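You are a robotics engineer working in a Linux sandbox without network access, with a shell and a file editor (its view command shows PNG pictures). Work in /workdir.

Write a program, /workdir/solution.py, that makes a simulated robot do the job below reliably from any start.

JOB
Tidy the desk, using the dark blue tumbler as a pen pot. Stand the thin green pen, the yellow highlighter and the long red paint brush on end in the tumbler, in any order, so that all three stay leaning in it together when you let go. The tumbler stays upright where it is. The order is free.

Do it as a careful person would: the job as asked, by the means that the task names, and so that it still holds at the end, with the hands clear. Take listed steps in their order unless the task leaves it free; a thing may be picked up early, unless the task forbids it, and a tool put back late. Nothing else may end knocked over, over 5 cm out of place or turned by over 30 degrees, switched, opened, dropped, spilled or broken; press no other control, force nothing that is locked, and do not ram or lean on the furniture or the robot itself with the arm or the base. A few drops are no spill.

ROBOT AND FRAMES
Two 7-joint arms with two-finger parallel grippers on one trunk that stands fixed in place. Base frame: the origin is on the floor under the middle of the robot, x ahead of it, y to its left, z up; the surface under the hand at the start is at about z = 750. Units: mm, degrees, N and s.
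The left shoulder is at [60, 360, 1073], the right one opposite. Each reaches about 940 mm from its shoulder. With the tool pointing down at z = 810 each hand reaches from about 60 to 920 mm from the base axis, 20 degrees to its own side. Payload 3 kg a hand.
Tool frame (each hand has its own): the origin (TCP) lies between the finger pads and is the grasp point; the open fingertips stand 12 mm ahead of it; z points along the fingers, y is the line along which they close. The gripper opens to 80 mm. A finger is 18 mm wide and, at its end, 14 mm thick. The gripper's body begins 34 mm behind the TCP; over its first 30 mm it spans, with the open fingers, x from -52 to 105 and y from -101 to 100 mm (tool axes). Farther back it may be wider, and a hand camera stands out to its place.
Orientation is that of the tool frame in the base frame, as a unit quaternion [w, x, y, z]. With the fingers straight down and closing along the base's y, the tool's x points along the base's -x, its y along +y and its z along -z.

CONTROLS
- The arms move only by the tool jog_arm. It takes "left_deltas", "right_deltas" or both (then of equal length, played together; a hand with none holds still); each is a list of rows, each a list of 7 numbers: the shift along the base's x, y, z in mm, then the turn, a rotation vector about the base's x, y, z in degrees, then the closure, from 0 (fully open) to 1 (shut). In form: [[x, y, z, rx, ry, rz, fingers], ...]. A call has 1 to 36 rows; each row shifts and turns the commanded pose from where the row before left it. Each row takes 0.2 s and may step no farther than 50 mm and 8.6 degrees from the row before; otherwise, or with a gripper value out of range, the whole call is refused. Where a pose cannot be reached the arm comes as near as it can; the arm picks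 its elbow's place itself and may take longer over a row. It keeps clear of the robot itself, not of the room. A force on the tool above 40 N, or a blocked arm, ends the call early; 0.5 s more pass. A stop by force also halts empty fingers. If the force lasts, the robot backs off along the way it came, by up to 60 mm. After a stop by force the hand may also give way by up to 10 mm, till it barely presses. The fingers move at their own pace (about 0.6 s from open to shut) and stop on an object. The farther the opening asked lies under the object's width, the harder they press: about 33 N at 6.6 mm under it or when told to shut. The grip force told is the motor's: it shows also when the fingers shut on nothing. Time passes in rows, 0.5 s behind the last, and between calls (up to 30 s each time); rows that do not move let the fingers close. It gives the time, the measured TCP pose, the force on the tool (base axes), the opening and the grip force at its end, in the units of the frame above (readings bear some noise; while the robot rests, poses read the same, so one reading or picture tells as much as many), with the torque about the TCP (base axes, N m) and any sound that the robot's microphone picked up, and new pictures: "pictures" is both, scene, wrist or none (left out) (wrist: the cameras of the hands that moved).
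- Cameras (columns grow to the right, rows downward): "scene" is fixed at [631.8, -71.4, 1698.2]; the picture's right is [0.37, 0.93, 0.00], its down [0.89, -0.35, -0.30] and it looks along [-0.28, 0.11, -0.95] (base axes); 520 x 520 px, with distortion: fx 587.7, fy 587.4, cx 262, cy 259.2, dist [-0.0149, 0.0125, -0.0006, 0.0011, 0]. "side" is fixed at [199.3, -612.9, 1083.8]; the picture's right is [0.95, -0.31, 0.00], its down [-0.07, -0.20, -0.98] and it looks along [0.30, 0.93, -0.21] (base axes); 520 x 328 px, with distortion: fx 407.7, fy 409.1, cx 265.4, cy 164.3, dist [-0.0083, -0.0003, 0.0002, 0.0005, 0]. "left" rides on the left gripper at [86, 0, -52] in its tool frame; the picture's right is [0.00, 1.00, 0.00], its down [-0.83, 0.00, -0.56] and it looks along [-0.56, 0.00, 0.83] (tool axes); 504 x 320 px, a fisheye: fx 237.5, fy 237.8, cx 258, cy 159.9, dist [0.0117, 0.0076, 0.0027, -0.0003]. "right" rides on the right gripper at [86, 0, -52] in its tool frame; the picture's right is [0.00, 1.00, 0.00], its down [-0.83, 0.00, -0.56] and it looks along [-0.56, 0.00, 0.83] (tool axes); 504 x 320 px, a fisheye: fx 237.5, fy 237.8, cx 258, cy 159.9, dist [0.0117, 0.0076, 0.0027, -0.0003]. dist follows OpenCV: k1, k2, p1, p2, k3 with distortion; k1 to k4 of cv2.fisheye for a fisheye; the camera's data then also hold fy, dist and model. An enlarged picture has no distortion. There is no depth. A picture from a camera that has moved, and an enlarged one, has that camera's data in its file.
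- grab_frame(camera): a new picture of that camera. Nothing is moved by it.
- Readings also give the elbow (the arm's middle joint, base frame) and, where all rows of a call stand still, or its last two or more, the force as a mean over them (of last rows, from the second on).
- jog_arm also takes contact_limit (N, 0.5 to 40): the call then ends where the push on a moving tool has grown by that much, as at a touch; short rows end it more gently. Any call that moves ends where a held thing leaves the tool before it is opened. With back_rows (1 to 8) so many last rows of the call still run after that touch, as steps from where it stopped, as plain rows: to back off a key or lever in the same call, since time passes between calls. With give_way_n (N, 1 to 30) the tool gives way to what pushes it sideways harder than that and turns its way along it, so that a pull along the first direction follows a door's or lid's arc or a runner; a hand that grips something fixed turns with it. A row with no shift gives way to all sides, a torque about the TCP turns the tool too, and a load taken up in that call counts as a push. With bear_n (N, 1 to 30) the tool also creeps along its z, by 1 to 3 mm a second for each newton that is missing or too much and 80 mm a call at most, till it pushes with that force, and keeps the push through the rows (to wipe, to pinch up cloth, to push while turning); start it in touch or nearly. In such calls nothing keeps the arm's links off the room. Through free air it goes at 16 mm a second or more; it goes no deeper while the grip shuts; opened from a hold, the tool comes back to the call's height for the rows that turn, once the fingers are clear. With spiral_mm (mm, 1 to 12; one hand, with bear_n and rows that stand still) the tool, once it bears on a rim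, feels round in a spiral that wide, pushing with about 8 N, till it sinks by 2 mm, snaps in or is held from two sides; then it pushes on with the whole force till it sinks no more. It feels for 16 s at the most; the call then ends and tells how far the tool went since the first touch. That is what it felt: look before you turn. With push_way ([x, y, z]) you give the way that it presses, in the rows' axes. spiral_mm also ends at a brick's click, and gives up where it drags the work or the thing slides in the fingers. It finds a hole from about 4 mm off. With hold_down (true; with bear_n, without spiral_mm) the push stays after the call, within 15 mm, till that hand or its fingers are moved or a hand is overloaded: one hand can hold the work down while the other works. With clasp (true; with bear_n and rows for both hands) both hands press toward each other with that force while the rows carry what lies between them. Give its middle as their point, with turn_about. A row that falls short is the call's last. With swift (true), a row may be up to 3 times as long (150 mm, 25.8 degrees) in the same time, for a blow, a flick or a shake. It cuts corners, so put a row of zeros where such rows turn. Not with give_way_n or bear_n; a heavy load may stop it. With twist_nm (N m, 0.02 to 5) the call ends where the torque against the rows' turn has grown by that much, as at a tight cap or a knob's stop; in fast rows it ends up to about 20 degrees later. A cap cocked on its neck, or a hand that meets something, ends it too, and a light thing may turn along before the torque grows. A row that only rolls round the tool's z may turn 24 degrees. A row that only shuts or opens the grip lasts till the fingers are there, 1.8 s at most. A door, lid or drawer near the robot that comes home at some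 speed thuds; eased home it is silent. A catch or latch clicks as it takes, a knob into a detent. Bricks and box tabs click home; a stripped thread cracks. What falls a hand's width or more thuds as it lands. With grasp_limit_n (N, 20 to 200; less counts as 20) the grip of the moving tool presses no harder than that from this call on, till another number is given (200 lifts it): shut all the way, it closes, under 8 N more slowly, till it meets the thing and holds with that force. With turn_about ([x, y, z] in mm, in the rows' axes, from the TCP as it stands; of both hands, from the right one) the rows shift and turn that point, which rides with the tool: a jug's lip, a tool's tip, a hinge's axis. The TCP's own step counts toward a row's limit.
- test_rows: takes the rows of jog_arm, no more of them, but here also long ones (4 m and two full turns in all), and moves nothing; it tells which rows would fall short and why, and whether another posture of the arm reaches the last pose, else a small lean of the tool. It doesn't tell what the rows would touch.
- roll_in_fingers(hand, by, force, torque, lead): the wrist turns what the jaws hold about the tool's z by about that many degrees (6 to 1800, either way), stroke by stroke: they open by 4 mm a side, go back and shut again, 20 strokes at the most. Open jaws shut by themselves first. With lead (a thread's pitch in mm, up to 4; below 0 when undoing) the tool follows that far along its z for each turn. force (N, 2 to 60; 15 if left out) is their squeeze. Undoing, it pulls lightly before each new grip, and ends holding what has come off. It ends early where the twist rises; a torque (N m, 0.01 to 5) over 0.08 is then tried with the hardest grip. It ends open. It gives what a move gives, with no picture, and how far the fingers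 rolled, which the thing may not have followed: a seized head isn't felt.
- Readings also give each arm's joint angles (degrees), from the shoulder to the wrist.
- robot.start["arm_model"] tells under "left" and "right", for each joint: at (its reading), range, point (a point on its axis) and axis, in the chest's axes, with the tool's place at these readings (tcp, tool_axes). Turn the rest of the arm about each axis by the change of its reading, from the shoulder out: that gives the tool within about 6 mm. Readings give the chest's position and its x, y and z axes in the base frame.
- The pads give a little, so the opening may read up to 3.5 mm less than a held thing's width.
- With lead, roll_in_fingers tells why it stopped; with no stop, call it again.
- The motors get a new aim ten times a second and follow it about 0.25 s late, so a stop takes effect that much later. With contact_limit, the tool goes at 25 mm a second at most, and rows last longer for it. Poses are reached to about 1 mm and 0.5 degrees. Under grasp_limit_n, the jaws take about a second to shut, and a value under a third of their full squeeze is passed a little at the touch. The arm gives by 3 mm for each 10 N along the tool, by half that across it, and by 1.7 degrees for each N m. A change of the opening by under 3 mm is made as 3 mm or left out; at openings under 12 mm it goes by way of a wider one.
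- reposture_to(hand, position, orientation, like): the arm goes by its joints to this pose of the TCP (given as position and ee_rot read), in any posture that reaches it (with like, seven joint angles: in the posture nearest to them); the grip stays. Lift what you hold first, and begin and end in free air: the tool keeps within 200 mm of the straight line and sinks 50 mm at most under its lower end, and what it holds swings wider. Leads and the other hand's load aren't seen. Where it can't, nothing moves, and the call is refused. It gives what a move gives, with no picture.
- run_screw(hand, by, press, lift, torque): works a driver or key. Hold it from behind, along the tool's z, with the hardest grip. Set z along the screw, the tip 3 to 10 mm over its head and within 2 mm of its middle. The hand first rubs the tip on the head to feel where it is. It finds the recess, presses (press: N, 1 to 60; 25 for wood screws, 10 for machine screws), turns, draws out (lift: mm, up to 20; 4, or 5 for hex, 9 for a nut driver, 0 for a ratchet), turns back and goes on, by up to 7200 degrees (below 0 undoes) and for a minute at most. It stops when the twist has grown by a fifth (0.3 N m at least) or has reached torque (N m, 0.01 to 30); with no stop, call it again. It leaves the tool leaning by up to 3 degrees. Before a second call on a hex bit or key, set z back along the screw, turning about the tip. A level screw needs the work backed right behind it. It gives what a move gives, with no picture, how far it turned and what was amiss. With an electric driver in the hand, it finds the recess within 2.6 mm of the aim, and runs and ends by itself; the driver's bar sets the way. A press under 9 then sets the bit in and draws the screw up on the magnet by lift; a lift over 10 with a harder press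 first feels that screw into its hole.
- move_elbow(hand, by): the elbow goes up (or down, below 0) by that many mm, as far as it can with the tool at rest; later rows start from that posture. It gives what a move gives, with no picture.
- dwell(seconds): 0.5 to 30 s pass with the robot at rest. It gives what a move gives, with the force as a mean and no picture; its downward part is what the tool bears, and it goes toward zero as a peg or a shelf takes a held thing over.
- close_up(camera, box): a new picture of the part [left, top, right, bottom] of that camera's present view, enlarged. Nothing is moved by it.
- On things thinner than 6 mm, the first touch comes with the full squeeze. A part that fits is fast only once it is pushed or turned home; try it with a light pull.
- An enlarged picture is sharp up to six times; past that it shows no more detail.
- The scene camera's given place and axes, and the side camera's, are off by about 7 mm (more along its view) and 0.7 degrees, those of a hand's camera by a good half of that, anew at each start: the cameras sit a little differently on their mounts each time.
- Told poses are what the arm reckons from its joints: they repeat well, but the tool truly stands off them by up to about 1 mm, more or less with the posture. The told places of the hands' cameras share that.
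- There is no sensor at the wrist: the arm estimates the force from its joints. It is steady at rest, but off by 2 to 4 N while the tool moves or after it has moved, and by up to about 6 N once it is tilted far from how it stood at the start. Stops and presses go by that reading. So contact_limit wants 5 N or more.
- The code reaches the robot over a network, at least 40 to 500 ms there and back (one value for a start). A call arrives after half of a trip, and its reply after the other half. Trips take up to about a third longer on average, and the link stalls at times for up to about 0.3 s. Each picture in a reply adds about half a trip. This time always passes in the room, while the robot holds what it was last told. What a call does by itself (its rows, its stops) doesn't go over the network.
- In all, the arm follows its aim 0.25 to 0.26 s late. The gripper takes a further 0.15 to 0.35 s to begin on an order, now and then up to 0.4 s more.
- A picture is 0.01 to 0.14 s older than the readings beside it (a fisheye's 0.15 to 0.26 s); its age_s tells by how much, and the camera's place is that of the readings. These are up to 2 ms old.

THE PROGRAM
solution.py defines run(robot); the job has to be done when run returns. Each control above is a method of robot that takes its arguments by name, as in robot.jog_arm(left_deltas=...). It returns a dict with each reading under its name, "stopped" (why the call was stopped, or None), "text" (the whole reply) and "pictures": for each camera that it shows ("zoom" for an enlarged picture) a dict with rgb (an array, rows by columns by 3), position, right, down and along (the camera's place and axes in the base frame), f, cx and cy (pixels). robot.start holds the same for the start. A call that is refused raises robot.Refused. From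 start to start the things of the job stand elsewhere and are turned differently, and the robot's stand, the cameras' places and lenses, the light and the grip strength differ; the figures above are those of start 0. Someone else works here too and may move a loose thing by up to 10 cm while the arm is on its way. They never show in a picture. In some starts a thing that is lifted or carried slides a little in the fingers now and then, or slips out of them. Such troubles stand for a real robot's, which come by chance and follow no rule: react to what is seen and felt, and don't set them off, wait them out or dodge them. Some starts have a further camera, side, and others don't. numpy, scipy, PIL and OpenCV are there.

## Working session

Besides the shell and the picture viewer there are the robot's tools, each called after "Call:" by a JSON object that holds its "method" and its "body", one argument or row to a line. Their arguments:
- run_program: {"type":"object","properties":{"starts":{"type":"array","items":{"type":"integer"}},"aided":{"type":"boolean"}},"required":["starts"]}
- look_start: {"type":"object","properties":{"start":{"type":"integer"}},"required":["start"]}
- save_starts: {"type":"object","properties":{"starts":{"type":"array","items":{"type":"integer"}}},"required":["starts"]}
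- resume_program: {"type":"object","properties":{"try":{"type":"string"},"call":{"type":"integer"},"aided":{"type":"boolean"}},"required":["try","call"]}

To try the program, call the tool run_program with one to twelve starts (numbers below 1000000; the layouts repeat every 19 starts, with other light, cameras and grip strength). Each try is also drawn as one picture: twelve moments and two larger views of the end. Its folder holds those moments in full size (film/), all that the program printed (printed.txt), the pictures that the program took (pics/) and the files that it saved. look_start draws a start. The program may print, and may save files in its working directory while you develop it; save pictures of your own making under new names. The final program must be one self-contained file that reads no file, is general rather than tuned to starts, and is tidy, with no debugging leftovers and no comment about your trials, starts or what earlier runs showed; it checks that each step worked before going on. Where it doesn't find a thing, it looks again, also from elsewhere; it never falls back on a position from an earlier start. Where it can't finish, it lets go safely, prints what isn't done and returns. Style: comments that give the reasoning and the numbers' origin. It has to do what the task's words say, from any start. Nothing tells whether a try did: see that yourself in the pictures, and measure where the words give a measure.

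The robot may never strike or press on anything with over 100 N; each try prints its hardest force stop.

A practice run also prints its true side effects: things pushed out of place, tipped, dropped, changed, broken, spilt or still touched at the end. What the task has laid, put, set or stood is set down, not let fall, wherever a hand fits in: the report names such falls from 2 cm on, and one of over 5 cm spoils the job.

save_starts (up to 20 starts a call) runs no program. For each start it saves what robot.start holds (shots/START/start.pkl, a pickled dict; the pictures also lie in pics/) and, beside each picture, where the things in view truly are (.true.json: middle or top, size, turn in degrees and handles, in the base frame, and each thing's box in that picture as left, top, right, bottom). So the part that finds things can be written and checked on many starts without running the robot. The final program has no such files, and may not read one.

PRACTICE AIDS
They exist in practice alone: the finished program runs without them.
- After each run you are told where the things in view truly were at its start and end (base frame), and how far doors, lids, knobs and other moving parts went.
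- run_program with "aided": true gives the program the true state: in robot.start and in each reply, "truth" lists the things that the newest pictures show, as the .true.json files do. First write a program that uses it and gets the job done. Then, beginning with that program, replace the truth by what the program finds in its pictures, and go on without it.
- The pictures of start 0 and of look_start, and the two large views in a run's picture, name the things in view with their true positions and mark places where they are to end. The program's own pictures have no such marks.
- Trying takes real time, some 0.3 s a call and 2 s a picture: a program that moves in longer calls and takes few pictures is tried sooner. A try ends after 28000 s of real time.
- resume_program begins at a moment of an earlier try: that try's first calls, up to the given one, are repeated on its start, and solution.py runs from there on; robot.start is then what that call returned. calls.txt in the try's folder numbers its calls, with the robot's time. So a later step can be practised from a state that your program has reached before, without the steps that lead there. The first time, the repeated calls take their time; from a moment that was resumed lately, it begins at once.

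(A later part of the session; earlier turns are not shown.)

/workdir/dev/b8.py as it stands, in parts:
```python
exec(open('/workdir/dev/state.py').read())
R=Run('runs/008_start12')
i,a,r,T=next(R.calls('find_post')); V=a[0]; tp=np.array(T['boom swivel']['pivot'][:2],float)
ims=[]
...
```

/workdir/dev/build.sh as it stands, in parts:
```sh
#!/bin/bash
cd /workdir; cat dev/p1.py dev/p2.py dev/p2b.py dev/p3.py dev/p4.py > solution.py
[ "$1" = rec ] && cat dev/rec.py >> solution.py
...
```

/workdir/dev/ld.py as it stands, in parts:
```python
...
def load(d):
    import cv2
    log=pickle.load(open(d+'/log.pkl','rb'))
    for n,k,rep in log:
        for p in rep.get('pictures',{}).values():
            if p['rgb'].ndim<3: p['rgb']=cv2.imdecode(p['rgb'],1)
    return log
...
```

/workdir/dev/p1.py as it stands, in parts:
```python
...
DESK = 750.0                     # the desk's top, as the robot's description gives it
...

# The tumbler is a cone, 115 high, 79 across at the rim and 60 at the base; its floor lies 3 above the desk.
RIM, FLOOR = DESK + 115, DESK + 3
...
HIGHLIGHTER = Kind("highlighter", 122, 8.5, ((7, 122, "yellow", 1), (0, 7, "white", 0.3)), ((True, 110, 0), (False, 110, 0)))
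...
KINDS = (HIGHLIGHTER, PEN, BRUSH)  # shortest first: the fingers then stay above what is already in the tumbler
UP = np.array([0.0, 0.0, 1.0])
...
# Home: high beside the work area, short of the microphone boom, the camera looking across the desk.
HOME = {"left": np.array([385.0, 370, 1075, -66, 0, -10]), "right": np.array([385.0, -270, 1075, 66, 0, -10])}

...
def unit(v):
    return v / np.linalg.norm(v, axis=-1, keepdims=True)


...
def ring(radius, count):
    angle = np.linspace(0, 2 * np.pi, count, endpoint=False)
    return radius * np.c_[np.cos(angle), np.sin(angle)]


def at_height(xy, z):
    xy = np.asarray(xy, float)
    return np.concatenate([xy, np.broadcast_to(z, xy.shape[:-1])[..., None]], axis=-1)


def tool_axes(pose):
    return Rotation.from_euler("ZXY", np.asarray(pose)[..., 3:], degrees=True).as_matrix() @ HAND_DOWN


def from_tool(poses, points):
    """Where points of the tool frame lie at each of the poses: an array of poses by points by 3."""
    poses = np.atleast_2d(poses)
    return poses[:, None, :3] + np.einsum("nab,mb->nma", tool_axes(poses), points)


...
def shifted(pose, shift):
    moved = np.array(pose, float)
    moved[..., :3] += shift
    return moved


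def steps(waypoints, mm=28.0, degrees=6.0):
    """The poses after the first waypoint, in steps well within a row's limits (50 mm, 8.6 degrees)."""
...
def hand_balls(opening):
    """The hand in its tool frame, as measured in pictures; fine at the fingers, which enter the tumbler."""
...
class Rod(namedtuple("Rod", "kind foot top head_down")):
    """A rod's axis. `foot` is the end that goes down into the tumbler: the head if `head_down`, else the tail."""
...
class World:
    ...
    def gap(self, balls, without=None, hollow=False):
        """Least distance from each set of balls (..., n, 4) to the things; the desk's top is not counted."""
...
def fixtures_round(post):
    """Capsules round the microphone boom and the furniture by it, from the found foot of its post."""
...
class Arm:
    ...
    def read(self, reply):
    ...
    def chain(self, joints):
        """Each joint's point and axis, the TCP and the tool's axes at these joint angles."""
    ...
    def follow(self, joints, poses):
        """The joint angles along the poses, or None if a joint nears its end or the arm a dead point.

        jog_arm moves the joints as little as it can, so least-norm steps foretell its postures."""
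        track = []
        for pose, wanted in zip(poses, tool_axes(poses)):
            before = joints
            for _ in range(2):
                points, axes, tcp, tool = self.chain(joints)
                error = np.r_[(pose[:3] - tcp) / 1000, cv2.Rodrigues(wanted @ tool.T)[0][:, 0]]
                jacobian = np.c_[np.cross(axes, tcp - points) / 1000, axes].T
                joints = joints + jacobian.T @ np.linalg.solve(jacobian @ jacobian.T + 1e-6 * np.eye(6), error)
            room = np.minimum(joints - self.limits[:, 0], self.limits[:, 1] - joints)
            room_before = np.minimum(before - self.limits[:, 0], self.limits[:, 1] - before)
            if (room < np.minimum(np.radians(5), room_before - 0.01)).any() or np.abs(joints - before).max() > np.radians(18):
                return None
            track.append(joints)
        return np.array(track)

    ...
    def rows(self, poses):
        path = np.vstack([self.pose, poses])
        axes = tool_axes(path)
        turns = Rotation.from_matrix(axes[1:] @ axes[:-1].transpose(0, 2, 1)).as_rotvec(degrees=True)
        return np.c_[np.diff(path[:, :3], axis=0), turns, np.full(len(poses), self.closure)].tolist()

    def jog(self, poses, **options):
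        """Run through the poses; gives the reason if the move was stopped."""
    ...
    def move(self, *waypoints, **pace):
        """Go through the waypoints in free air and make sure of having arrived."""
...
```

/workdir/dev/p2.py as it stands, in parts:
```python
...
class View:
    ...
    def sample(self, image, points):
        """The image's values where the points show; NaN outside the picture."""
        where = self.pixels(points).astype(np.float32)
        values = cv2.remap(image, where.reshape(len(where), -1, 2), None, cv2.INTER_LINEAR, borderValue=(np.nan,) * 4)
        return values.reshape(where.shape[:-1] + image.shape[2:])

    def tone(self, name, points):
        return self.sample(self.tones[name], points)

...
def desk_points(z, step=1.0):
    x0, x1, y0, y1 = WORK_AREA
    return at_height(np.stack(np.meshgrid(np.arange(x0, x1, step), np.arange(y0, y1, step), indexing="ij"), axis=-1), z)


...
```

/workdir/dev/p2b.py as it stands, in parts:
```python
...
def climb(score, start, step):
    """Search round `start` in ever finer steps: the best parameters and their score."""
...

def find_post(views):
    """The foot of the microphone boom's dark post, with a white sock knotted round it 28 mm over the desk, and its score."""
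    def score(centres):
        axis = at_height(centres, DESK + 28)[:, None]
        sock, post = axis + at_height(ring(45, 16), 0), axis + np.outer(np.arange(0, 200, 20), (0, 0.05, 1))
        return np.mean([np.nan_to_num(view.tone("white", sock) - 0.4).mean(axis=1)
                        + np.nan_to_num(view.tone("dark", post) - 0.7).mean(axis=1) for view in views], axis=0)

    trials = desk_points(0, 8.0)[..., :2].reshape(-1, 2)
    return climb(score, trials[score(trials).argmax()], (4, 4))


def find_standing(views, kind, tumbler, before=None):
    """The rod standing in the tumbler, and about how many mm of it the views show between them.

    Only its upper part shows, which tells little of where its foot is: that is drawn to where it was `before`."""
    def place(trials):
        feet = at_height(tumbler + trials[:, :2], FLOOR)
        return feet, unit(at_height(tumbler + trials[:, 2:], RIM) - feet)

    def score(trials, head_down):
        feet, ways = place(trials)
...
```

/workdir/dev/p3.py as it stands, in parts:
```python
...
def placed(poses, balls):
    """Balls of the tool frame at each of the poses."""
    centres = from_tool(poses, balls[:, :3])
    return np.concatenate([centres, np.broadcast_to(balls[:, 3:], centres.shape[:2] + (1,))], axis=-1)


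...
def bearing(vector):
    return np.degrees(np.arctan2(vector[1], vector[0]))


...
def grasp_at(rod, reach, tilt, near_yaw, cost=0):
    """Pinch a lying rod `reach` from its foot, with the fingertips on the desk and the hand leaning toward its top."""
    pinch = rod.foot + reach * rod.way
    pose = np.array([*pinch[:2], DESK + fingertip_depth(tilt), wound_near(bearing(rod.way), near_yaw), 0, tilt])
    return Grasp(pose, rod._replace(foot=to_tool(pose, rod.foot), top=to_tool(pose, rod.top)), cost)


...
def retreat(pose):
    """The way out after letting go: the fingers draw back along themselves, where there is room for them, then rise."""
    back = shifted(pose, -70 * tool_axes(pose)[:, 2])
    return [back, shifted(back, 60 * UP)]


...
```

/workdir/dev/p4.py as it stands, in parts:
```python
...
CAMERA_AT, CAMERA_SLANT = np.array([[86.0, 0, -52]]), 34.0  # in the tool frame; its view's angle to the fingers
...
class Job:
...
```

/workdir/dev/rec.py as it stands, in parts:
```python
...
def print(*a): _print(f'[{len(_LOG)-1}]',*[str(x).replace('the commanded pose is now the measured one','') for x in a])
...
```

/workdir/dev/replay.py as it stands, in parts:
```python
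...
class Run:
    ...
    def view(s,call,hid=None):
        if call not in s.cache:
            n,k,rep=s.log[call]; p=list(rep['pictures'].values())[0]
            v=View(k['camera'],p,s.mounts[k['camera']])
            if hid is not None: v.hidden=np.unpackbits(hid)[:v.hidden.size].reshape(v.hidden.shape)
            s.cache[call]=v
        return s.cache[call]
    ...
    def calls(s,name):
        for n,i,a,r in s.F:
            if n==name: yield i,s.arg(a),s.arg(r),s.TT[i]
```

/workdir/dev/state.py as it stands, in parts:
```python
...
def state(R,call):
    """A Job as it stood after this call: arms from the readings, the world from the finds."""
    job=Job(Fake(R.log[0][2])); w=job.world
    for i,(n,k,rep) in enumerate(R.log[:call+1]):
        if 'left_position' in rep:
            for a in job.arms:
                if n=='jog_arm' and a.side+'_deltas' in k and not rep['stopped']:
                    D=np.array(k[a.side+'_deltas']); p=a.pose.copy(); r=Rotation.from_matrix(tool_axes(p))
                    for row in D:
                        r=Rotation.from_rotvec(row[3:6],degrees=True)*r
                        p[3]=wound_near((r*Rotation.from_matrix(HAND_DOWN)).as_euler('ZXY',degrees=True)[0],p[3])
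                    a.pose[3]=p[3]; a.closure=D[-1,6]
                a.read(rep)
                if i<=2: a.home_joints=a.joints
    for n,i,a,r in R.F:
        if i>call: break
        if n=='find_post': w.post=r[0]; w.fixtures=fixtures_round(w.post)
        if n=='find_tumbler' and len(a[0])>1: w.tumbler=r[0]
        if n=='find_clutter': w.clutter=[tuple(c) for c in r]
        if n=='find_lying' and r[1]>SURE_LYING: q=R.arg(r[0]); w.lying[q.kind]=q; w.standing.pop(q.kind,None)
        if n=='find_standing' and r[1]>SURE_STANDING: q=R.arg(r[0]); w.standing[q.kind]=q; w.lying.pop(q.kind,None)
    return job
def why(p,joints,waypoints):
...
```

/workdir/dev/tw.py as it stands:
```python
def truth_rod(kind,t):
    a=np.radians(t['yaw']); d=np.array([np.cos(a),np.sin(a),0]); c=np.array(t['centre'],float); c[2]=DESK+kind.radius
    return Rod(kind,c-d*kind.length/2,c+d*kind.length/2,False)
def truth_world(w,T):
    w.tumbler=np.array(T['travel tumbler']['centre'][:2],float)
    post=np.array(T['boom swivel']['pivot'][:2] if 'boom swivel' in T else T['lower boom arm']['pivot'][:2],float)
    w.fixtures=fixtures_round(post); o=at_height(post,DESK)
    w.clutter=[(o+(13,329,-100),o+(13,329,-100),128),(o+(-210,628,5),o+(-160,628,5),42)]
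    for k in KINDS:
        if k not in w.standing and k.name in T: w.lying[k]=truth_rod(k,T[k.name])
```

View /workdir/m.png

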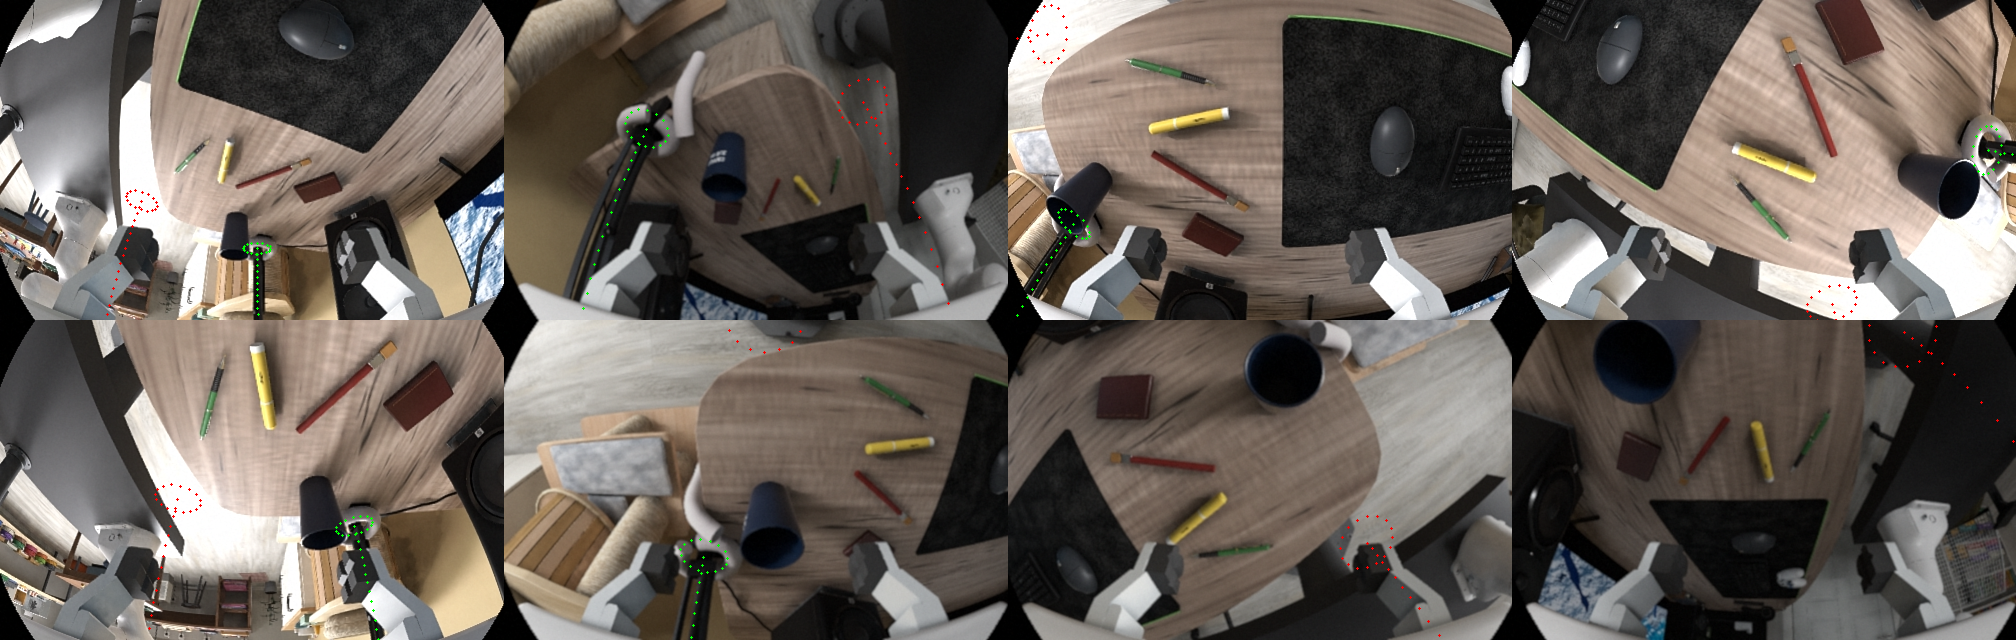

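```bash
cd /workdir; cat > dev/b9.py <<'E'
exec(open('/workdir/dev/state.py').read())
out=[]
for s in(12,0):
    R=Run(f'runs/008_start{s}')
    i,a,r,T=next(R.calls('find_post')); V=a[0]; tp=np.array(T['boom swivel']['pivot'][:2],float)
    X,Y=np.meshgrid(np.arange(-450,250,1.),np.arange(-120,680,1.),indexing='ij'); P=at_height(np.stack([X,Y],-1)+tp,DESK)
    L=[]
    for v in V:
        im=v.rgb.astype(np.float32); im*=150/np.median(im[...,0][im[...,0]>60]); im[v.hidden>0]=np.nan
        q=v.sample(im,P); q[unit(v.origin-P)[...,2]<0.45]=np.nan; L.append(q)
    m=np.nan_to_num(np.nanmedian(L,0)).clip(0,255).astype(np.uint8)[...,::-1].copy()
    for x in range(-400,250,100): cv2.line(m,(0,x+450),(799,x+450),(255,255,0),1); cv2.putText(m,str(x),(2,x+448),0,.45,(0,0,255),1)
    for y in range(-100,680,100): cv2.line(m,(y+120,0),(y+120,699),(255,255,0),1); cv2.putText(m,str(y),(y+122,12),0,.45,(0,0,255),1)
    out.append(m)
cv2.imwrite('/workdir/m.png',np.hstack(out))
E
python3 dev/b9.py 2>/dev/null
```

```text
(no output)
```

View /workdir/m.png

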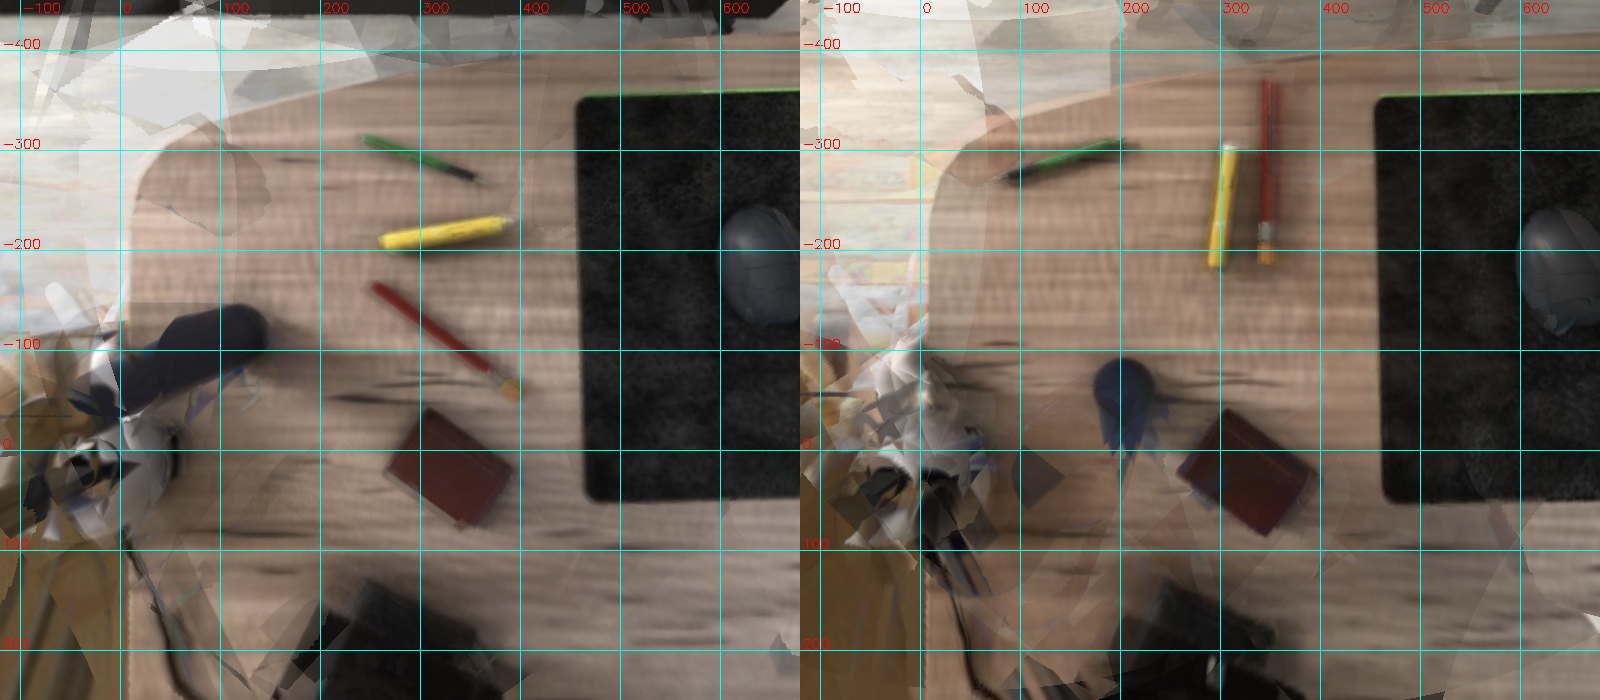

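```bash
cd /workdir; python3 - <<'E'
def rep(a,b,cnt=1):
    global s
    assert s.count(a)>=1,a
    s=s.replace(a,b,cnt)
def between(a,b,new):
    global s
    i=s.index(a); j=s.index(b,i) if b else len(s)
    s=s[:i]+new+s[j:]
s=open('dev/p2b.py').read()
between('def find_post','def find_standing','''def find_post(views):
    """The foot of the microphone boom's post, which tells where the desk stands, and its score.

    The post is dark, with a white sock knotted round it 28 mm over the desk. The tumbler may hide that, so the
    three edges of the black mat's end count as well."""
    hem = np.vstack([np.linspace(a, b, 10)[1:-1] for a, b in zip(MAT, MAT[1:])])
    inward = np.repeat([(1, 0), (0, 1), (-1, 0)], 8, axis=0)

    def score(centres, offset):
        axis = at_height(centres, DESK + 28)[:, None]
        sock, post = axis + at_height(ring(45, 16), 0), axis + np.outer(np.arange(0, 200, 20), (0, 0.05, 1))
        on, off = (at_height(centres[:, None] + hem + side * offset * inward, DESK + 2) for side in (1, -1))
        return np.mean([np.nan_to_num(view.tone("dark", on) - view.tone("dark", off)).mean(axis=1)
                        + 0.3 * np.nan_to_num(view.tone("white", sock) - 0.4).mean(axis=1)
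                        + 0.3 * np.nan_to_num(view.tone("dark", post) - 0.7).mean(axis=1) for view in views], axis=0)

    trials = desk_points(0, 8.0)[..., :2].reshape(-1, 2)
    return climb(lambda centres: score(centres, 4), trials[score(trials, 9).argmax()], (4, 4))


''')
open('dev/p2b.py','w').write(s)
s=open('dev/p1.py').read()
rep('''# The tumbler is a cone''','''# Measured on maps of the desk, from the foot of the microphone boom's post: the mat's end, and the desk's own.
MAT = np.array([(-359, 680), (-353, 455), (52, 464), (48, 680)])
DESK_OUTLINE = np.array([(-415, 680), (-380, 300), (-325, 100), (-305, 45), (-260, 12), (300, 10), (300, 680)])

# The tumbler is a cone''')
open('dev/p1.py','w').write(s)
E
cat > dev/b10.py <<'E'
exec(open('/workdir/dev/state.py').read())
for d in sorted(glob.glob('runs/00[78]*')):
    R=Run(d); i,a,r,T=next(R.calls('find_post')); p,s=find_post(a[0]); print(d[-7:],p-T['boom swivel']['pivot'][:2],round(s,2),end='; ')
print()
import json
LAY=[]
for s in range(19):
    T={}
    for f in glob.glob(f'shots/{s}/pics/*.true.json'):
        j=json.load(open(f)); j=j if isinstance(j,list) else j.get('things',j)
        for t in j: T[t['name']]=t
    LAY.append(T); post=np.array(T['boom swivel']['pivot'][:2] if 'boom swivel' in T else T['lower boom arm']['pivot'][:2])
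    print(s,post,'tum',T['travel tumbler']['centre'][:2],[(T[k.name]['centre'][:2],T[k.name]['yaw']) if k.name in T else None for k in KINDS])
pickle.dump(LAY,open('dev/layouts.pkl','wb'))
E
python3 dev/b10.py | sed 's/\.0//g'
```

```text
_start1 [-0.5 -1.5] 0.65; _start0 [-0.5 -2.5] 0.68; start12 [-1.  -1.5] 0.68; start13 [ 0.5 -2.5] 0.7; start16 [ 1.5 -2.5] 0.76; start18 [ 0. -1.] 0.73; _start2 [-1.5 -2. ] 0.68; _start4 [ 0.5 -1.5] 0.7; _start6 [ 0.  -0.5] 0.84; 
0 [ 700. -166.] tum [638, 39] [([455, 135], -7), ([409, -28], -72), ([422, 180], 0)]
1 [ 650. -216.] tum [554, 163] [([350, 24], -69), ([459, -73], -59), ([367, 200], 172)]
2 [ 650. -166.] tum [512, -5] [([519, 131], -56), ([340, 67], 106), ([445, 253], 9)]
3 [ 650. -216.] tum [471, 17] [([351, 70], -162), ([374, -125], 88), ([372, 130], 0)]
4 [ 650. -216.] tum [523, 51] [([537, -72], 145), ([352, -6], -121), ([372, 130], 0)]
5 [ 650. -216.] tum [529, 173] [([583, -25], -157), ([385, 187], 6), ([440, 74], -4)]
6 [ 650. -266.] tum [423, 30] [([559, -38], -53), ([343, -95], 90), ([434, 155], -172)]
7 [ 650. -166.] tum [547, 234] [([491, -68], 4), ([492, 89], -9), ([372, 180], 0)]
8 [ 700. -266.] tum [656, -53] [([530, -97], 124), ([404, -22], 115), ([422, 80], 0)]
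9 [ 700. -216.] tum [583, 121] [([532, -64], -28), ([410, 95], -127), ([461, 203], -5)]
10 [ 700. -216.] tum [559, 23] [([421, -67], -152), ([426, 40], 15), ([473, 170], 8)]
11 [ 650. -216.] tum [511, -15] [([424, -136], 104), ([521, 210], 14), ([422, 144], -92)]
12 [ 650. -216.] tum [533, -98] [([432, 107], -81), ([361, 87], 70), ([538, 111], 53)]
13 [ 650. -266.] tum [416, 86] [([615, -93], 118), ([363, -95], 43), ([399, 172], -1)]
14 [ 650. -266.] tum [542, -2] [([487, -164], 169), ([453, -102], 8), ([436, 157], 9)]
15 [ 650. -216.] tum [539, 189] [([535, -71], 45), ([462, 49], -161), ([343, 194], -11)]
16 [ 650. -216.] tum [516, -30] [([514, -127], 170), ([342, 23], -153), ([352, 165], 22)]
17 [ 650. -216.] tum [616, -42] [([473, -155], -104), ([448, -1], 142), ([439, 156], 162)]
18 [ 650. -216.] tum [498, 42] [([409, -21], -82), ([513, -94], 141), ([362, -47], -94)]
```

```bash
cd /workdir; cat > dev/b11.py <<'E'
exec(open('/workdir/dev/state.py').read())
LAY=pickle.load(open('dev/layouts.pkl','rb'))
R=Run('runs/008_start12'); job=state(R,36); w=job.world
def aim(arm):
    target = at_height(w.tumbler, RIM + 25)
    pose = np.r_[HOME[arm.side][:3], bearing(target - HOME[arm.side][:3]), 0, 0]
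    for _ in range(3):
        sight = target - from_tool(pose, CAMERA_AT)[0, 0]
        pose[5] = CAMERA_SLANT - np.degrees(np.arccos(-unit(sight)[2]))
    arm.joints=arm.follow(arm.joints,steps([arm.pose,pose]))[-1]; arm.pose=pose
held=grasp_at(Rod(HIGHLIGHTER,np.array([0,0,758.5]),np.array([122,0,758.5]),False),110,40,0).held
print('yaw -240..240 step 15; o ok, k joints, w links-world, a other arm, h hand-world; capital O: within 50 deg of side-on')
for s,T in enumerate(LAY):
    w.post=np.array(T['boom swivel']['pivot'][:2] if 'boom swivel' in T else T['lower boom arm']['pivot'][:2]); w.fixtures=fixtures_round(w.post); w.tumbler=np.array(T['travel tumbler']['centre'][:2]); w.lying={}; w.clutter=[]
    for a in job.arms: aim(a)
    line=f'{s:2d} {w.tumbler-w.post} '.ljust(18)
    for p in job.planners:
        arm=p.arm
        for yaw in (np.arange(-240,136,15) if arm.side=='left' else np.arange(-120,256,15)):
            pose=np.array([*w.tumbler,FLOOR,yaw,0,-40.]); pose[:3]-=tool_axes(pose)@held.foot; pose[:2]=w.tumbler
            entry=shifted(pose,150*UP); hub=np.r_[430,60 if arm.side=='left' else -20,1010,yaw,0,0]
            r=why(p,arm.joints,[arm.pose,hub,entry,pose,*retreat(pose)])
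            c='o' if r=='ok' else 'k' if r[:3]=='kin' else 'w' if 'world' in r or 'low' in r else 'a'
            t=w.tumbler; w.tumbler=None
            if c=='o' and w.gap(placed(steps([entry,pose,*retreat(pose)]),hand_balls(24))).min()<5: c='h'
            w.tumbler=t
            if c=='o' and abs(np.sin(np.radians(yaw-bearing(t-p.other.pose[:2]))))>0.64: c='O'
            line+=c
        line+='   '
    print(line)
E
python3 dev/b11.py
```

```text
yaw -240..240 step 15; o ok, k joints, w links-world, a other arm, h hand-world; capital O: within 50 deg of side-onTraceback (most recent call last):
  File "/workdir/dev/b11.py", line 15, in <module>
    for a in job.arms: aim(a)
                       ~~~^^^
  File "/workdir/dev/b11.py", line 10, in aim
    arm.joints=arm.follow(arm.joints,steps([arm.pose,pose]))[-1]; arm.pose=pose
               ~~~~~~~~~~~~~~~~~~~~~~~~~~~~~~~~~~~~~~~~~~~~~^^^^
TypeError: 'NoneType' object is not subscriptable
```

```bash
cd /workdir; sed -i 's/np.minimum(np.radians(5), room_before - 0.01)/np.minimum(np.radians(3), room_before - 0.01)/' dev/p1.py; cat > dev/b12.py <<'E'
exec(open('/workdir/dev/state.py').read())
R=Run('runs/008_start0'); job=state(R,36); print([ (a.pose,np.degrees(a.joints)) for a in job.arms])
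trail=job.arms[0].pose.copy()
job=state(R,46); p=job.planners[0]; print(p.arm.pose,np.degrees(p.arm.joints),why(p,p.arm.joints,[p.arm.pose,trail]))
for i in range(37,47):
    n,k,rep=R.log[i]
    if n=='jog_arm': print(i,list(k)[0],len(list(k.values())[0]),rep['left_position'],rep['left_joint angles'])
E
python3 dev/b12.py; python3 dev/b11.py
```

```text
[(array([ 384.5,  370.5, 1074.7,  -52.7,    0.1,  -37. ]), array([  7.5, -56. , -24.4, 169.4,  17. ,  46.9, -72.5])), (array([ 385. , -270.4, 1074.9,   50.6,   -0. ,  -36.6]), array([ 19.7, -56.5, -13. , 173.5,  21.3,  35.6, -55.5]))]
[503.4 127.7 874.4  -7.3  -0.3  30.1] [ 14.3  24.5  10.9 114.2   4.9  70.4  15.2] ok
37 left_deltas 1 [384.5, 370.5, 1074.7] [7.5, -56.0, -24.4, 169.4, 17.0, 46.9, -72.5]
38 left_deltas 21 [503.6, 129.1, 875.3] [14.3, 24.2, 10.7, 114.4, 4.9, 70.3, 15.9]
41 left_deltas 1 [503.9, 127.3, 874.9] [14.2, 24.4, 10.9, 114.2, 5.2, 70.3, 15.5]
42 left_deltas 18 [503.9, 127.8, 788.2] [15.1, 34.5, 10.0, 113.3, 3.7, 61.3, 14.9]
45 left_deltas 4 [504.5, 127.3, 874.3] [14.3, 24.5, 10.9, 114.1, 4.9, 70.3, 15.2]
46 left_deltas 1 [503.4, 127.7, 874.4] [14.3, 24.5, 10.9, 114.2, 4.9, 70.4, 15.2]
yaw -240..240 step 15; o ok, k joints, w links-world, a other arm, h hand-world; capital O: within 50 deg of side-onTraceback (most recent call last):
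  File "/workdir/dev/b11.py", line 15, in <module>
    for a in job.arms: aim(a)
                       ~~~^^^
  File "/workdir/dev/b11.py", line 10, in aim
    arm.joints=arm.follow(arm.joints,steps([arm.pose,pose]))[-1]; arm.pose=pose
               ~~~~~~~~~~~~~~~~~~~~~~~~~~~~~~~~~~~~~~~~~~~~~^^^^
TypeError: 'NoneType' object is not subscriptable
```

```bash
cd /workdir; sed -i 's/np.array(\[385.0, 370, 1075, -66, 0, -10\])/np.array([415.0, 385, 1085, -66, 0, -10])/; s/np.array(\[385.0, -270, 1075, 66, 0, -10\])/np.array([415.0, -280, 1085, 66, 0, -10])/' dev/p1.py; grep -n "^HOME" dev/p1.py; sed -i 's/^    print(line)/    print(line,[round(np.degrees(a.joints[3])) for a in job.arms])/' dev/b11.py; python3 dev/b11.py
```

```text
51:HOME = {"left": np.array([415.0, 385, 1085, -66, 0, -10]), "right": np.array([415.0, -280, 1085, 66, 0, -10])}
yaw -240..240 step 15; o ok, k joints, w links-world, a other arm, h hand-world; capital O: within 50 deg of side-on
 0 [-62. 205.]    kkkkkkwwwwwOOOOOOOkkohwkkk   kkkkkkkOOOOOOhwwwwwkkkkkkk    [161, 166]
 1 [-96. 379.]    kwwwwwwwwwwwOkkkkkkooookkk   kkkkkkkkOOOOOOowwwwkkkkkkk    [158, 161]
 2 [-138.  161.]  wwwwwwwwwoookkkkkkkkaakkkk   kkkkkkkkkkkkkoowwwwwwwwwwk    [154, 159]
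 3 [-179.  233.]  wwwwwwwwooookkkOkkkooakkkk   kkkkkkkkkkkkkooowwwwwwwwwk    [152, 157]
 4 [-127.  267.]  kwwwwwwwwwooOkkkkkkkookkkk   kkkkkkkkkkkOkoowwwwwwwkkkk    [155, 160]
 5 [-121.  389.]  kwwwwwwwwwwoOkkkOOOkkokkkk   kkkkkkkkOOOOOOowwwwkkkkkkk    [157, 160]
 6 [-227.  296.]  oOwwwwwOooookkkOOOOOokkkkk   kkkkkkkkkkkkkooooOwwwwwOok    [149, 154]
 7 [-103.  400.]  kwwwwwwwwwwwOOkkkOOkkokkkk   kkkkkkkaaOOOOOOwwwkkkkkkkk    [158, 161]
 8 [-44. 213.]    kkkkkkkwwwwwOOOOOokkakkkkk   kkwwkkkOOOOOOwwwwwwkkkkkkk    [161, 167]
 9 [-117.  337.]  kwwwwwwwwwwoOkkkkkkkkookkk   kkkkkkkOOOOOOOowwwwkkkkkkk    [160, 163]
10 [-141.  239.]  kwwwwwwwwooOOkkkkkkkkokkkk   kkkkkkkkkkkOOoowwwwwwkkkkk    [157, 162]
11 [-139.  201.]  wwwwwwwwwoookkkkkkkkkakkkk   kkkkkkkkkkkkkoowwwwwwwwwwk    [154, 159]
12 [-117.  118.]  kkkkkwwwwwoOOOOOkkkkkakkkk   kkkkkkkkkkkkOhhwwwwwwwwwkk    [154, 160]
13 [-234.  352.]  oOwwwwwwwoookkkkOOOkkkkkkk   kkkkkkkkkkkkkkoooOwwwwwwwk    [149, 154]
14 [-108.  264.]  kwwwwwwwwwooOkkkkkkkkakkkk   kkkkkkkkkkkkOoowwwwwwwwwkk    [156, 161]
15 [-111.  405.]  kwwwwwwwwwwwOkkkOOkkkokkkk   kkkkkkkkOOOOOOowwwwkkkkkkk    [158, 160]
16 [-134.  186.]  wwwwwwwwwwookOkkkkkkkakkkk   kkkkkkkkkkkkkoowwwwwwwwwwk    [154, 159]
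17 [-34. 174.]    kkkkkkwwwwwwOOkwOokkkwkkkk   kkkkkkkkOwOhhwwwwwwwkkkkkk    [159, 165]
18 [-152.  258.]  wwwwwwwwwoookkkkkkkkookkkk   kkkkkkkkkkkOkooowwwwwwwwwk    [154, 158]
```

```bash
cd /workdir; cat > dev/b13.py <<'E'
exec(open('/workdir/dev/b11.py').read().split("print('yaw")[0])
T=LAY[int(sys.argv[1])]
w.post=np.array(T['boom swivel']['pivot'][:2]); w.fixtures=fixtures_round(w.post); w.tumbler=np.array(T['travel tumbler']['centre'][:2]); w.lying={}; w.clutter=[]
for a in job.arms: aim(a)
def free(arm,joints,poses):
    L=arm.limits; arm.limits=L*0+[-9,9]; out=[]
    for pose,wanted in zip(poses,tool_axes(poses)):
        for _ in range(3):
            points, axes, tcp, tool = arm.chain(joints)
            error = np.r_[(pose[:3] - tcp) / 1000, cv2.Rodrigues(wanted @ tool.T)[0][:, 0]]
            J = np.c_[np.cross(axes, tcp - points) / 1000, axes].T
            joints = joints + J.T @ np.linalg.solve(J @ J.T + 1e-6 * np.eye(6), error)
        out.append(joints)
    arm.limits=L; return np.degrees(out)
for p in job.planners:
    arm=p.arm
    for yaw in (np.arange(-120,76,15) if arm.side=='left' else np.arange(-60,136,15)):
        pose=np.array([*w.tumbler,FLOOR,yaw,0,-40.]); pose[:3]-=tool_axes(pose)@held.foot; pose[:2]=w.tumbler
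        entry=shifted(pose,150*UP); hub=np.r_[430,60 if arm.side=='left' else -20,1010,yaw,0,0]
        Q=free(arm,arm.joints,steps([arm.pose,hub,entry,pose])); n=len(steps([arm.pose,hub,entry]))
        print(arm.side,yaw,'entry',Q[n-1].round(),'end',Q[-1].round(),'step',np.abs(np.diff(Q,axis=0)).max().round(),'q7',Q[:,6].min().round(),Q[:,6].max().round())
E
python3 dev/b13.py 2
```

```text
left -120 entry [  37.   11.   -9.  116.   48.   64. -118.] end [  36.   27.   -6.  117.   58.   54. -132.] step 8.0 q7 -132.0 -81.0
left -105 entry [  35.    7.   -5.  124.   53.   51. -110.] end [  34.   24.   -2.  123.   67.   43. -128.] step 8.0 q7 -128.0 -66.0
left -90 entry [  34.    4.   -0.  129.   59.   38. -102.] end [  33.   22.    3.  126.   80.   31. -125.] step 10.0 q7 -125.0 -52.0
left -75 entry [ 33.   2.   5. 133.  65.  25. -92.] end [  32.   21.    8.  127.   95.   20. -126.] step 13.0 q7 -126.0 -37.0
left -60 entry [ 31.   2.  12. 135.  68.  11. -81.] end [  32.   23.   11.  124.  118.    9. -135.] step 19.0 q7 -135.0 -23.0
left -45 entry [ 22.   3.  25. 139.  51.  -2. -51.] end [  56.   25.  -12.  120.  140.    6. -138.] step 46.0 q7 -138.0 -9.0
left -30 entry [  2.   4.  29. 136. -67.   3.  67.] end [   5.   26.   29.  124. -129.   13.  122.] step 36.0 q7 -86.0 122.0
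left -15 entry [ -6.   3.  43. 134. -70.  16.  85.] end [  -0.   27.   38.  128. -113.   27.  120.] step 21.0 q7 -85.0 120.0
left 0 entry [-10.   4.  51. 132. -67.  30.  96.] end [  -1.   28.   43.  128. -101.   40.  123.] step 16.0 q7 -85.0 123.0
left 15 entry [-12.   8.  58. 127. -65.  46. 106.] end [ -1.  31.  47. 125. -92.  52. 128.] step 14.0 q7 -86.0 128.0
left 30 entry [-10.  16.  62. 121. -64.  63. 117.] end [  1.  35.  49. 120. -83.  64. 134.] step 14.0 q7 -86.0 134.0
left 45 entry [ -5.  23.  61. 113. -61.  78. 127.] end [  4.  39.  50. 114. -76.  74. 141.] step 21.0 q7 -86.0 141.0
left 60 entry [-72. -36. 112. 109.  -7.  65. 106.] end [-81. -48. 125. 112.   1.  51. 109.] step 19.0 q7 -86.0 109.0
left 75 entry [-77. -43. 113. 100.   2.  78. 111.] end [-83. -54. 124. 103.   9.  65. 115.] step 11.0 q7 -86.0 115.0
right -60 entry [  3.  24.  53. 107. -54.  86. 135.] end [  9.  40.  45. 109. -66.  79. 147.] step 12.0 q7 -65.0 147.0
right -45 entry [  1.  17.  51. 116. -57.  73. 125.] end [  9.  34.  43. 116. -72.  69. 140.] step 10.0 q7 -65.0 140.0
right -30 entry [  1.  10.  48. 123. -59.  58. 114.] end [  8.  30.  40. 122. -80.  58. 133.] step 10.0 q7 -65.0 133.0
right -15 entry [  1.   4.  44. 129. -62.  42. 105.] end [  7.  26.  37. 127. -89.  46. 128.] step 11.0 q7 -65.0 128.0
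right 0 entry [  2.   2.  38. 133. -66.  28.  95.] end [   7.   24.   33.  129. -100.   34.  124.] step 14.0 q7 -64.0 124.0
right 15 entry [  3.   1.  32. 135. -70.  14.  84.] end [   7.   24.   29.  128. -114.   23.  123.] step 21.0 q7 -64.0 123.0
right 30 entry [  8.   3.  22. 137. -65.   1.  65.] end [   9.   25.   24.  124. -132.   11.  127.] step 35.0 q7 -64.0 127.0
right 45 entry [ 27.   2.  19. 139.  58.  -1. -57.] end [  46.   24.   -3.  120.  146.    5. -147.] step 32.0 q7 -147.0 -4.0
right 60 entry [ 32.   1.  10. 136.  69.  12. -82.] end [  33.   22.    9.  125.  117.   10. -134.] step 20.0 q7 -134.0 -18.0
right 75 entry [ 33.   1.   4. 134.  65.  26. -93.] end [  32.   21.    7.  128.   95.   21. -127.] step 13.0 q7 -127.0 -33.0
right 90 entry [  34.    3.   -1.  130.   59.   39. -102.] end [  33.   21.    2.  127.   80.   32. -126.] step 10.0 q7 -126.0 -48.0
right 105 entry [  34.    6.   -5.  124.   53.   52. -111.] end [  33.   23.   -2.  124.   67.   43. -129.] step 8.0 q7 -129.0 -63.0
right 120 entry [  36.   11.   -8.  117.   47.   64. -119.] end [  35.   26.   -6.  118.   57.   54. -133.] step 8.0 q7 -133.0 -73.0
right 135 entry [  37.   16.  -11.  109.   42.   76. -127.] end [  36.   30.   -9.  111.   49.   64. -139.] step 7.0 q7 -139.0 -74.0
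```

```bash
cd /workdir; cat > dev/e5.py <<'E'
import pickle
def run(robot):
    job=Job(robot); out=[]
    for arm in job.arms:
        arm.move(np.r_[min(arm.pose[0], HOME[arm.side][0]), arm.pose[1:]], HOME[arm.side])
    arm=job.arms[1]
    def go(*w,tag=''):
        P=steps([arm.pose,*w],degrees=4)
        for i in range(0,len(P),4):
            q0,p0=arm.joints.copy(),arm.pose.copy(); st=arm.jog(P[i:i+4]); out.append((tag,q0,p0,P[i:i+4],arm.joints.copy(),arm.pose.copy(),st))
    for yaw in(-30,0,25,45):
        pose=np.array([500,0,880,yaw,0,-40.]); entry=shifted(pose,130*UP); hub=np.r_[430,-20,1010,yaw,0,0]
        t=robot.test_rows(right_deltas=arm.rows(steps([arm.pose,hub,entry,pose],mm=100,degrees=20)))
        print(yaw,t['text'][:400])
        go(hub,entry,pose,tag=f'{yaw} in'); print('  end',np.degrees(arm.joints).round(),(arm.pose-pose).round(1))
        go(entry,hub,HOME['right'],tag=f'{yaw} out'); print('  home',np.degrees(arm.joints).round())
    go(np.r_[430,-20,1010,0,0,0])
    for by in(-30,-60,40,200):
        r=robot.move_elbow(hand='right',by=by); arm.read(r); print('elbow',by,r['right_elbow'],np.degrees(arm.joints).round(),r['text'][:80].replace('\n',' '))
    pickle.dump((robot.start['arm_model'],out),open('e5.pkl','wb'))
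E
cat dev/p1.py dev/p2.py dev/p2b.py dev/p3.py dev/p4.py dev/e5.py > solution.py
```

```text
(no output)
```

Call:
{"method": "run_program", "body": {
  "starts": [1],
  "aided": true
}}

```text
start 1: the program ran to its end; ended at 116 s after 79 calls; force stops 0; side effects: none; picture: runs/009_start1/film.png
truly, at the start (base frame, mm): pen middle [459.0, -73.0, 755.0], turned -59.0 degrees; travel tumbler middle [554.0, 163.0, 808.0], turned 71.0 degrees; highlighter middle [350.0, 24.0, 758.0], turned -69.0 degrees; paint brush middle [367.0, 200.0, 756.0], turned 172.0 degrees; microphone middle [650.0, 497.0, 1174.0], turned to -0.0 degrees (shut -35.0, open 35.0); lower boom arm middle [650.0, -206.0, 1029.0], turned to -0.0 degrees (shut -25.0, open 20.0); upper boom arm middle [648.0, 82.0, 1251.0], turned to -0.0 degrees (shut -20.0, open 45.0); computer mouse middle [465.0, 412.0, 773.0], turned -82.0 degrees; black keyboard mute key middle [450.0, 572.0, 774.0], slid to -0.0 (shut 0.0, open 4.0); black keyboard number pad enter key middle [469.0, 572.0, 774.0], slid to -0.0 (shut 0.0, open 4.0); black keyboard calc key middle [488.0, 573.0, 774.0], slid to -0.0 (shut 0.0, open 4.0); black keyboard plus key middle [507.0, 573.0, 774.0], slid to -0.0 (shut 0.0, open 4.0); black keyboard number pad minus key middle [526.0, 574.0, 774.0], slid to -0.0 (shut 0.0, open 4.0); black keyboard rec key middle [545.0, 574.0, 774.0], slid to -0.0 (shut 0.0, open 4.0); black keyboard number pad dot key middle [449.0, 591.0, 774.0], slid to -0.0 (shut 0.0, open 4.0); black keyboard number pad three key middle [468.0, 591.0, 774.0], slid to -0.0 (shut 0.0, open 4.0)
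truly, at the end (base frame, mm): pen middle [459.0, -73.0, 755.0], turned -59.0 degrees; travel tumbler middle [554.0, 163.0, 808.0], turned 71.0 degrees; highlighter middle [350.0, 24.0, 758.0], turned -69.0 degrees; paint brush middle [367.0, 200.0, 756.0], turned 172.0 degrees; microphone middle [650.0, 497.0, 1174.0], turned to -0.0 degrees (shut -35.0, open 35.0); lower boom arm middle [650.0, -206.0, 1029.0], turned to -0.0 degrees (shut -25.0, open 20.0); computer mouse middle [465.0, 412.0, 773.0], turned -82.0 degrees; upper boom arm middle [648.0, 82.0, 1251.0], turned to -0.0 degrees (shut -20.0, open 45.0); boom swivel middle [650.0, -215.0, 806.0], turned to -0.0 degrees (shut -20.0, open 75.0); black keyboard mute key middle [450.0, 572.0, 774.0], slid to -0.0 (shut 0.0, open 4.0); black keyboard number pad enter key middle [469.0, 572.0, 774.0], slid to -0.0 (shut 0.0, open 4.0); leather wallet middle [663.0, 114.0, 757.0]; black keyboard calc key middle [488.0, 573.0, 774.0], slid to -0.0 (shut 0.0, open 4.0); knotted sock middle [649.0, -211.0, 780.0]; black keyboard number pad dot key middle [449.0, 591.0, 774.0], slid to -0.0 (shut 0.0, open 4.0); black keyboard plus key middle [507.0, 573.0, 774.0], slid to -0.0 (shut 0.0, open 4.0)
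truly, parts that move: microphone turns from -35 (shut) to 35 (open) degrees: -0 at the start, -0 to -0 on the way, -0 at the end; lower boom arm turns from -25 (shut) to 20 (open) degrees: -0 at the start, -0 to -0 on the way, -0 at the end; upper boom arm turns from -20 (shut) to 45 (open) degrees: -0 at the start, -0 to -0 on the way, -0 at the end; black keyboard mute key slides from 0 (shut) to 4 (open) mm: -0 at the start, -0 to -0 on the way, -0 at the end; black keyboard number pad enter key slides from 0 (shut) to 4 (open) mm: -0 at the start, -0 to -0 on the way, -0 at the end; black keyboard calc key slides from 0 (shut) to 4 (open) mm: -0 at the start, -0 to -0 on the way, -0 at the end; black keyboard plus key slides from 0 (shut) to 4 (open) mm: -0 at the start, -0 to -0 on the way, -0 at the end; black keyboard number pad minus key slides from 0 (shut) to 4 (open) mm: -0 at the start, -0 to -0 on the way, -0 at the end
-30 every row is in reach
  end [ 83.  25. -38. 126. -47.  34. 119.] [ 0.2  0.6  0.7 -0.  -0.2  0. ]
  home [ 70. -62. -51. 150. -40.  72. -20.]
0 every row is in reach
  end [ 91.  28. -54. 132. -74.   6. 118.] [ 0.3  0.4 -0.1  0.4 -0.   0. ]
  home [ 72. -65. -52. 150. -43.  75. -18.]
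25 every row is in reach
  end [ 96.  41. -65. 138. -46. -28.  75.] [ 0.1  0.2  0.1  0.  -0.4 -0.2]
  home [ 76. -68. -54. 149. -46.  78. -15.]
45 every row is in reach
  end [ 148.  -43. -118.  129. -124.   19.   86.] [-1.   0.9  1.   0.2  0.1 -0. ]
  home [ 80. -73. -55. 149. -50.  82. -12.]
elbow -30 [219.9, -425.9, 1350.2] [130. -31. -82. 130. -36.  60.  69.] time_s: 112.4 left_position: [415.2, 384.6, 1085.1] left_ee_rot: [0.071, 0.541, 
elbow -60 [274.0, -465.1, 1296.1] [134. -47. -82. 128. -50.  70.  78.] time_s: 113.6 left_position: [415.2, 384.7, 1085.0] left_ee_rot: [0.071, 0.541, 
elbow 40 [234.0, -437.0, 1339.0] [131. -35. -82. 130. -40.  62.  71.] time_s: 114.8 left_position: [414.9, 384.9, 1085.1] left_ee_rot: [0.071, 0.541, 
elbow 200 [155.0, -366.8, 1385.0] [119. -13. -75. 132. -16.  53.  54.] time_s: 116.2 left_position: [414.9, 384.9, 1085.1] left_ee_rot: [0.071, 0.541,
```

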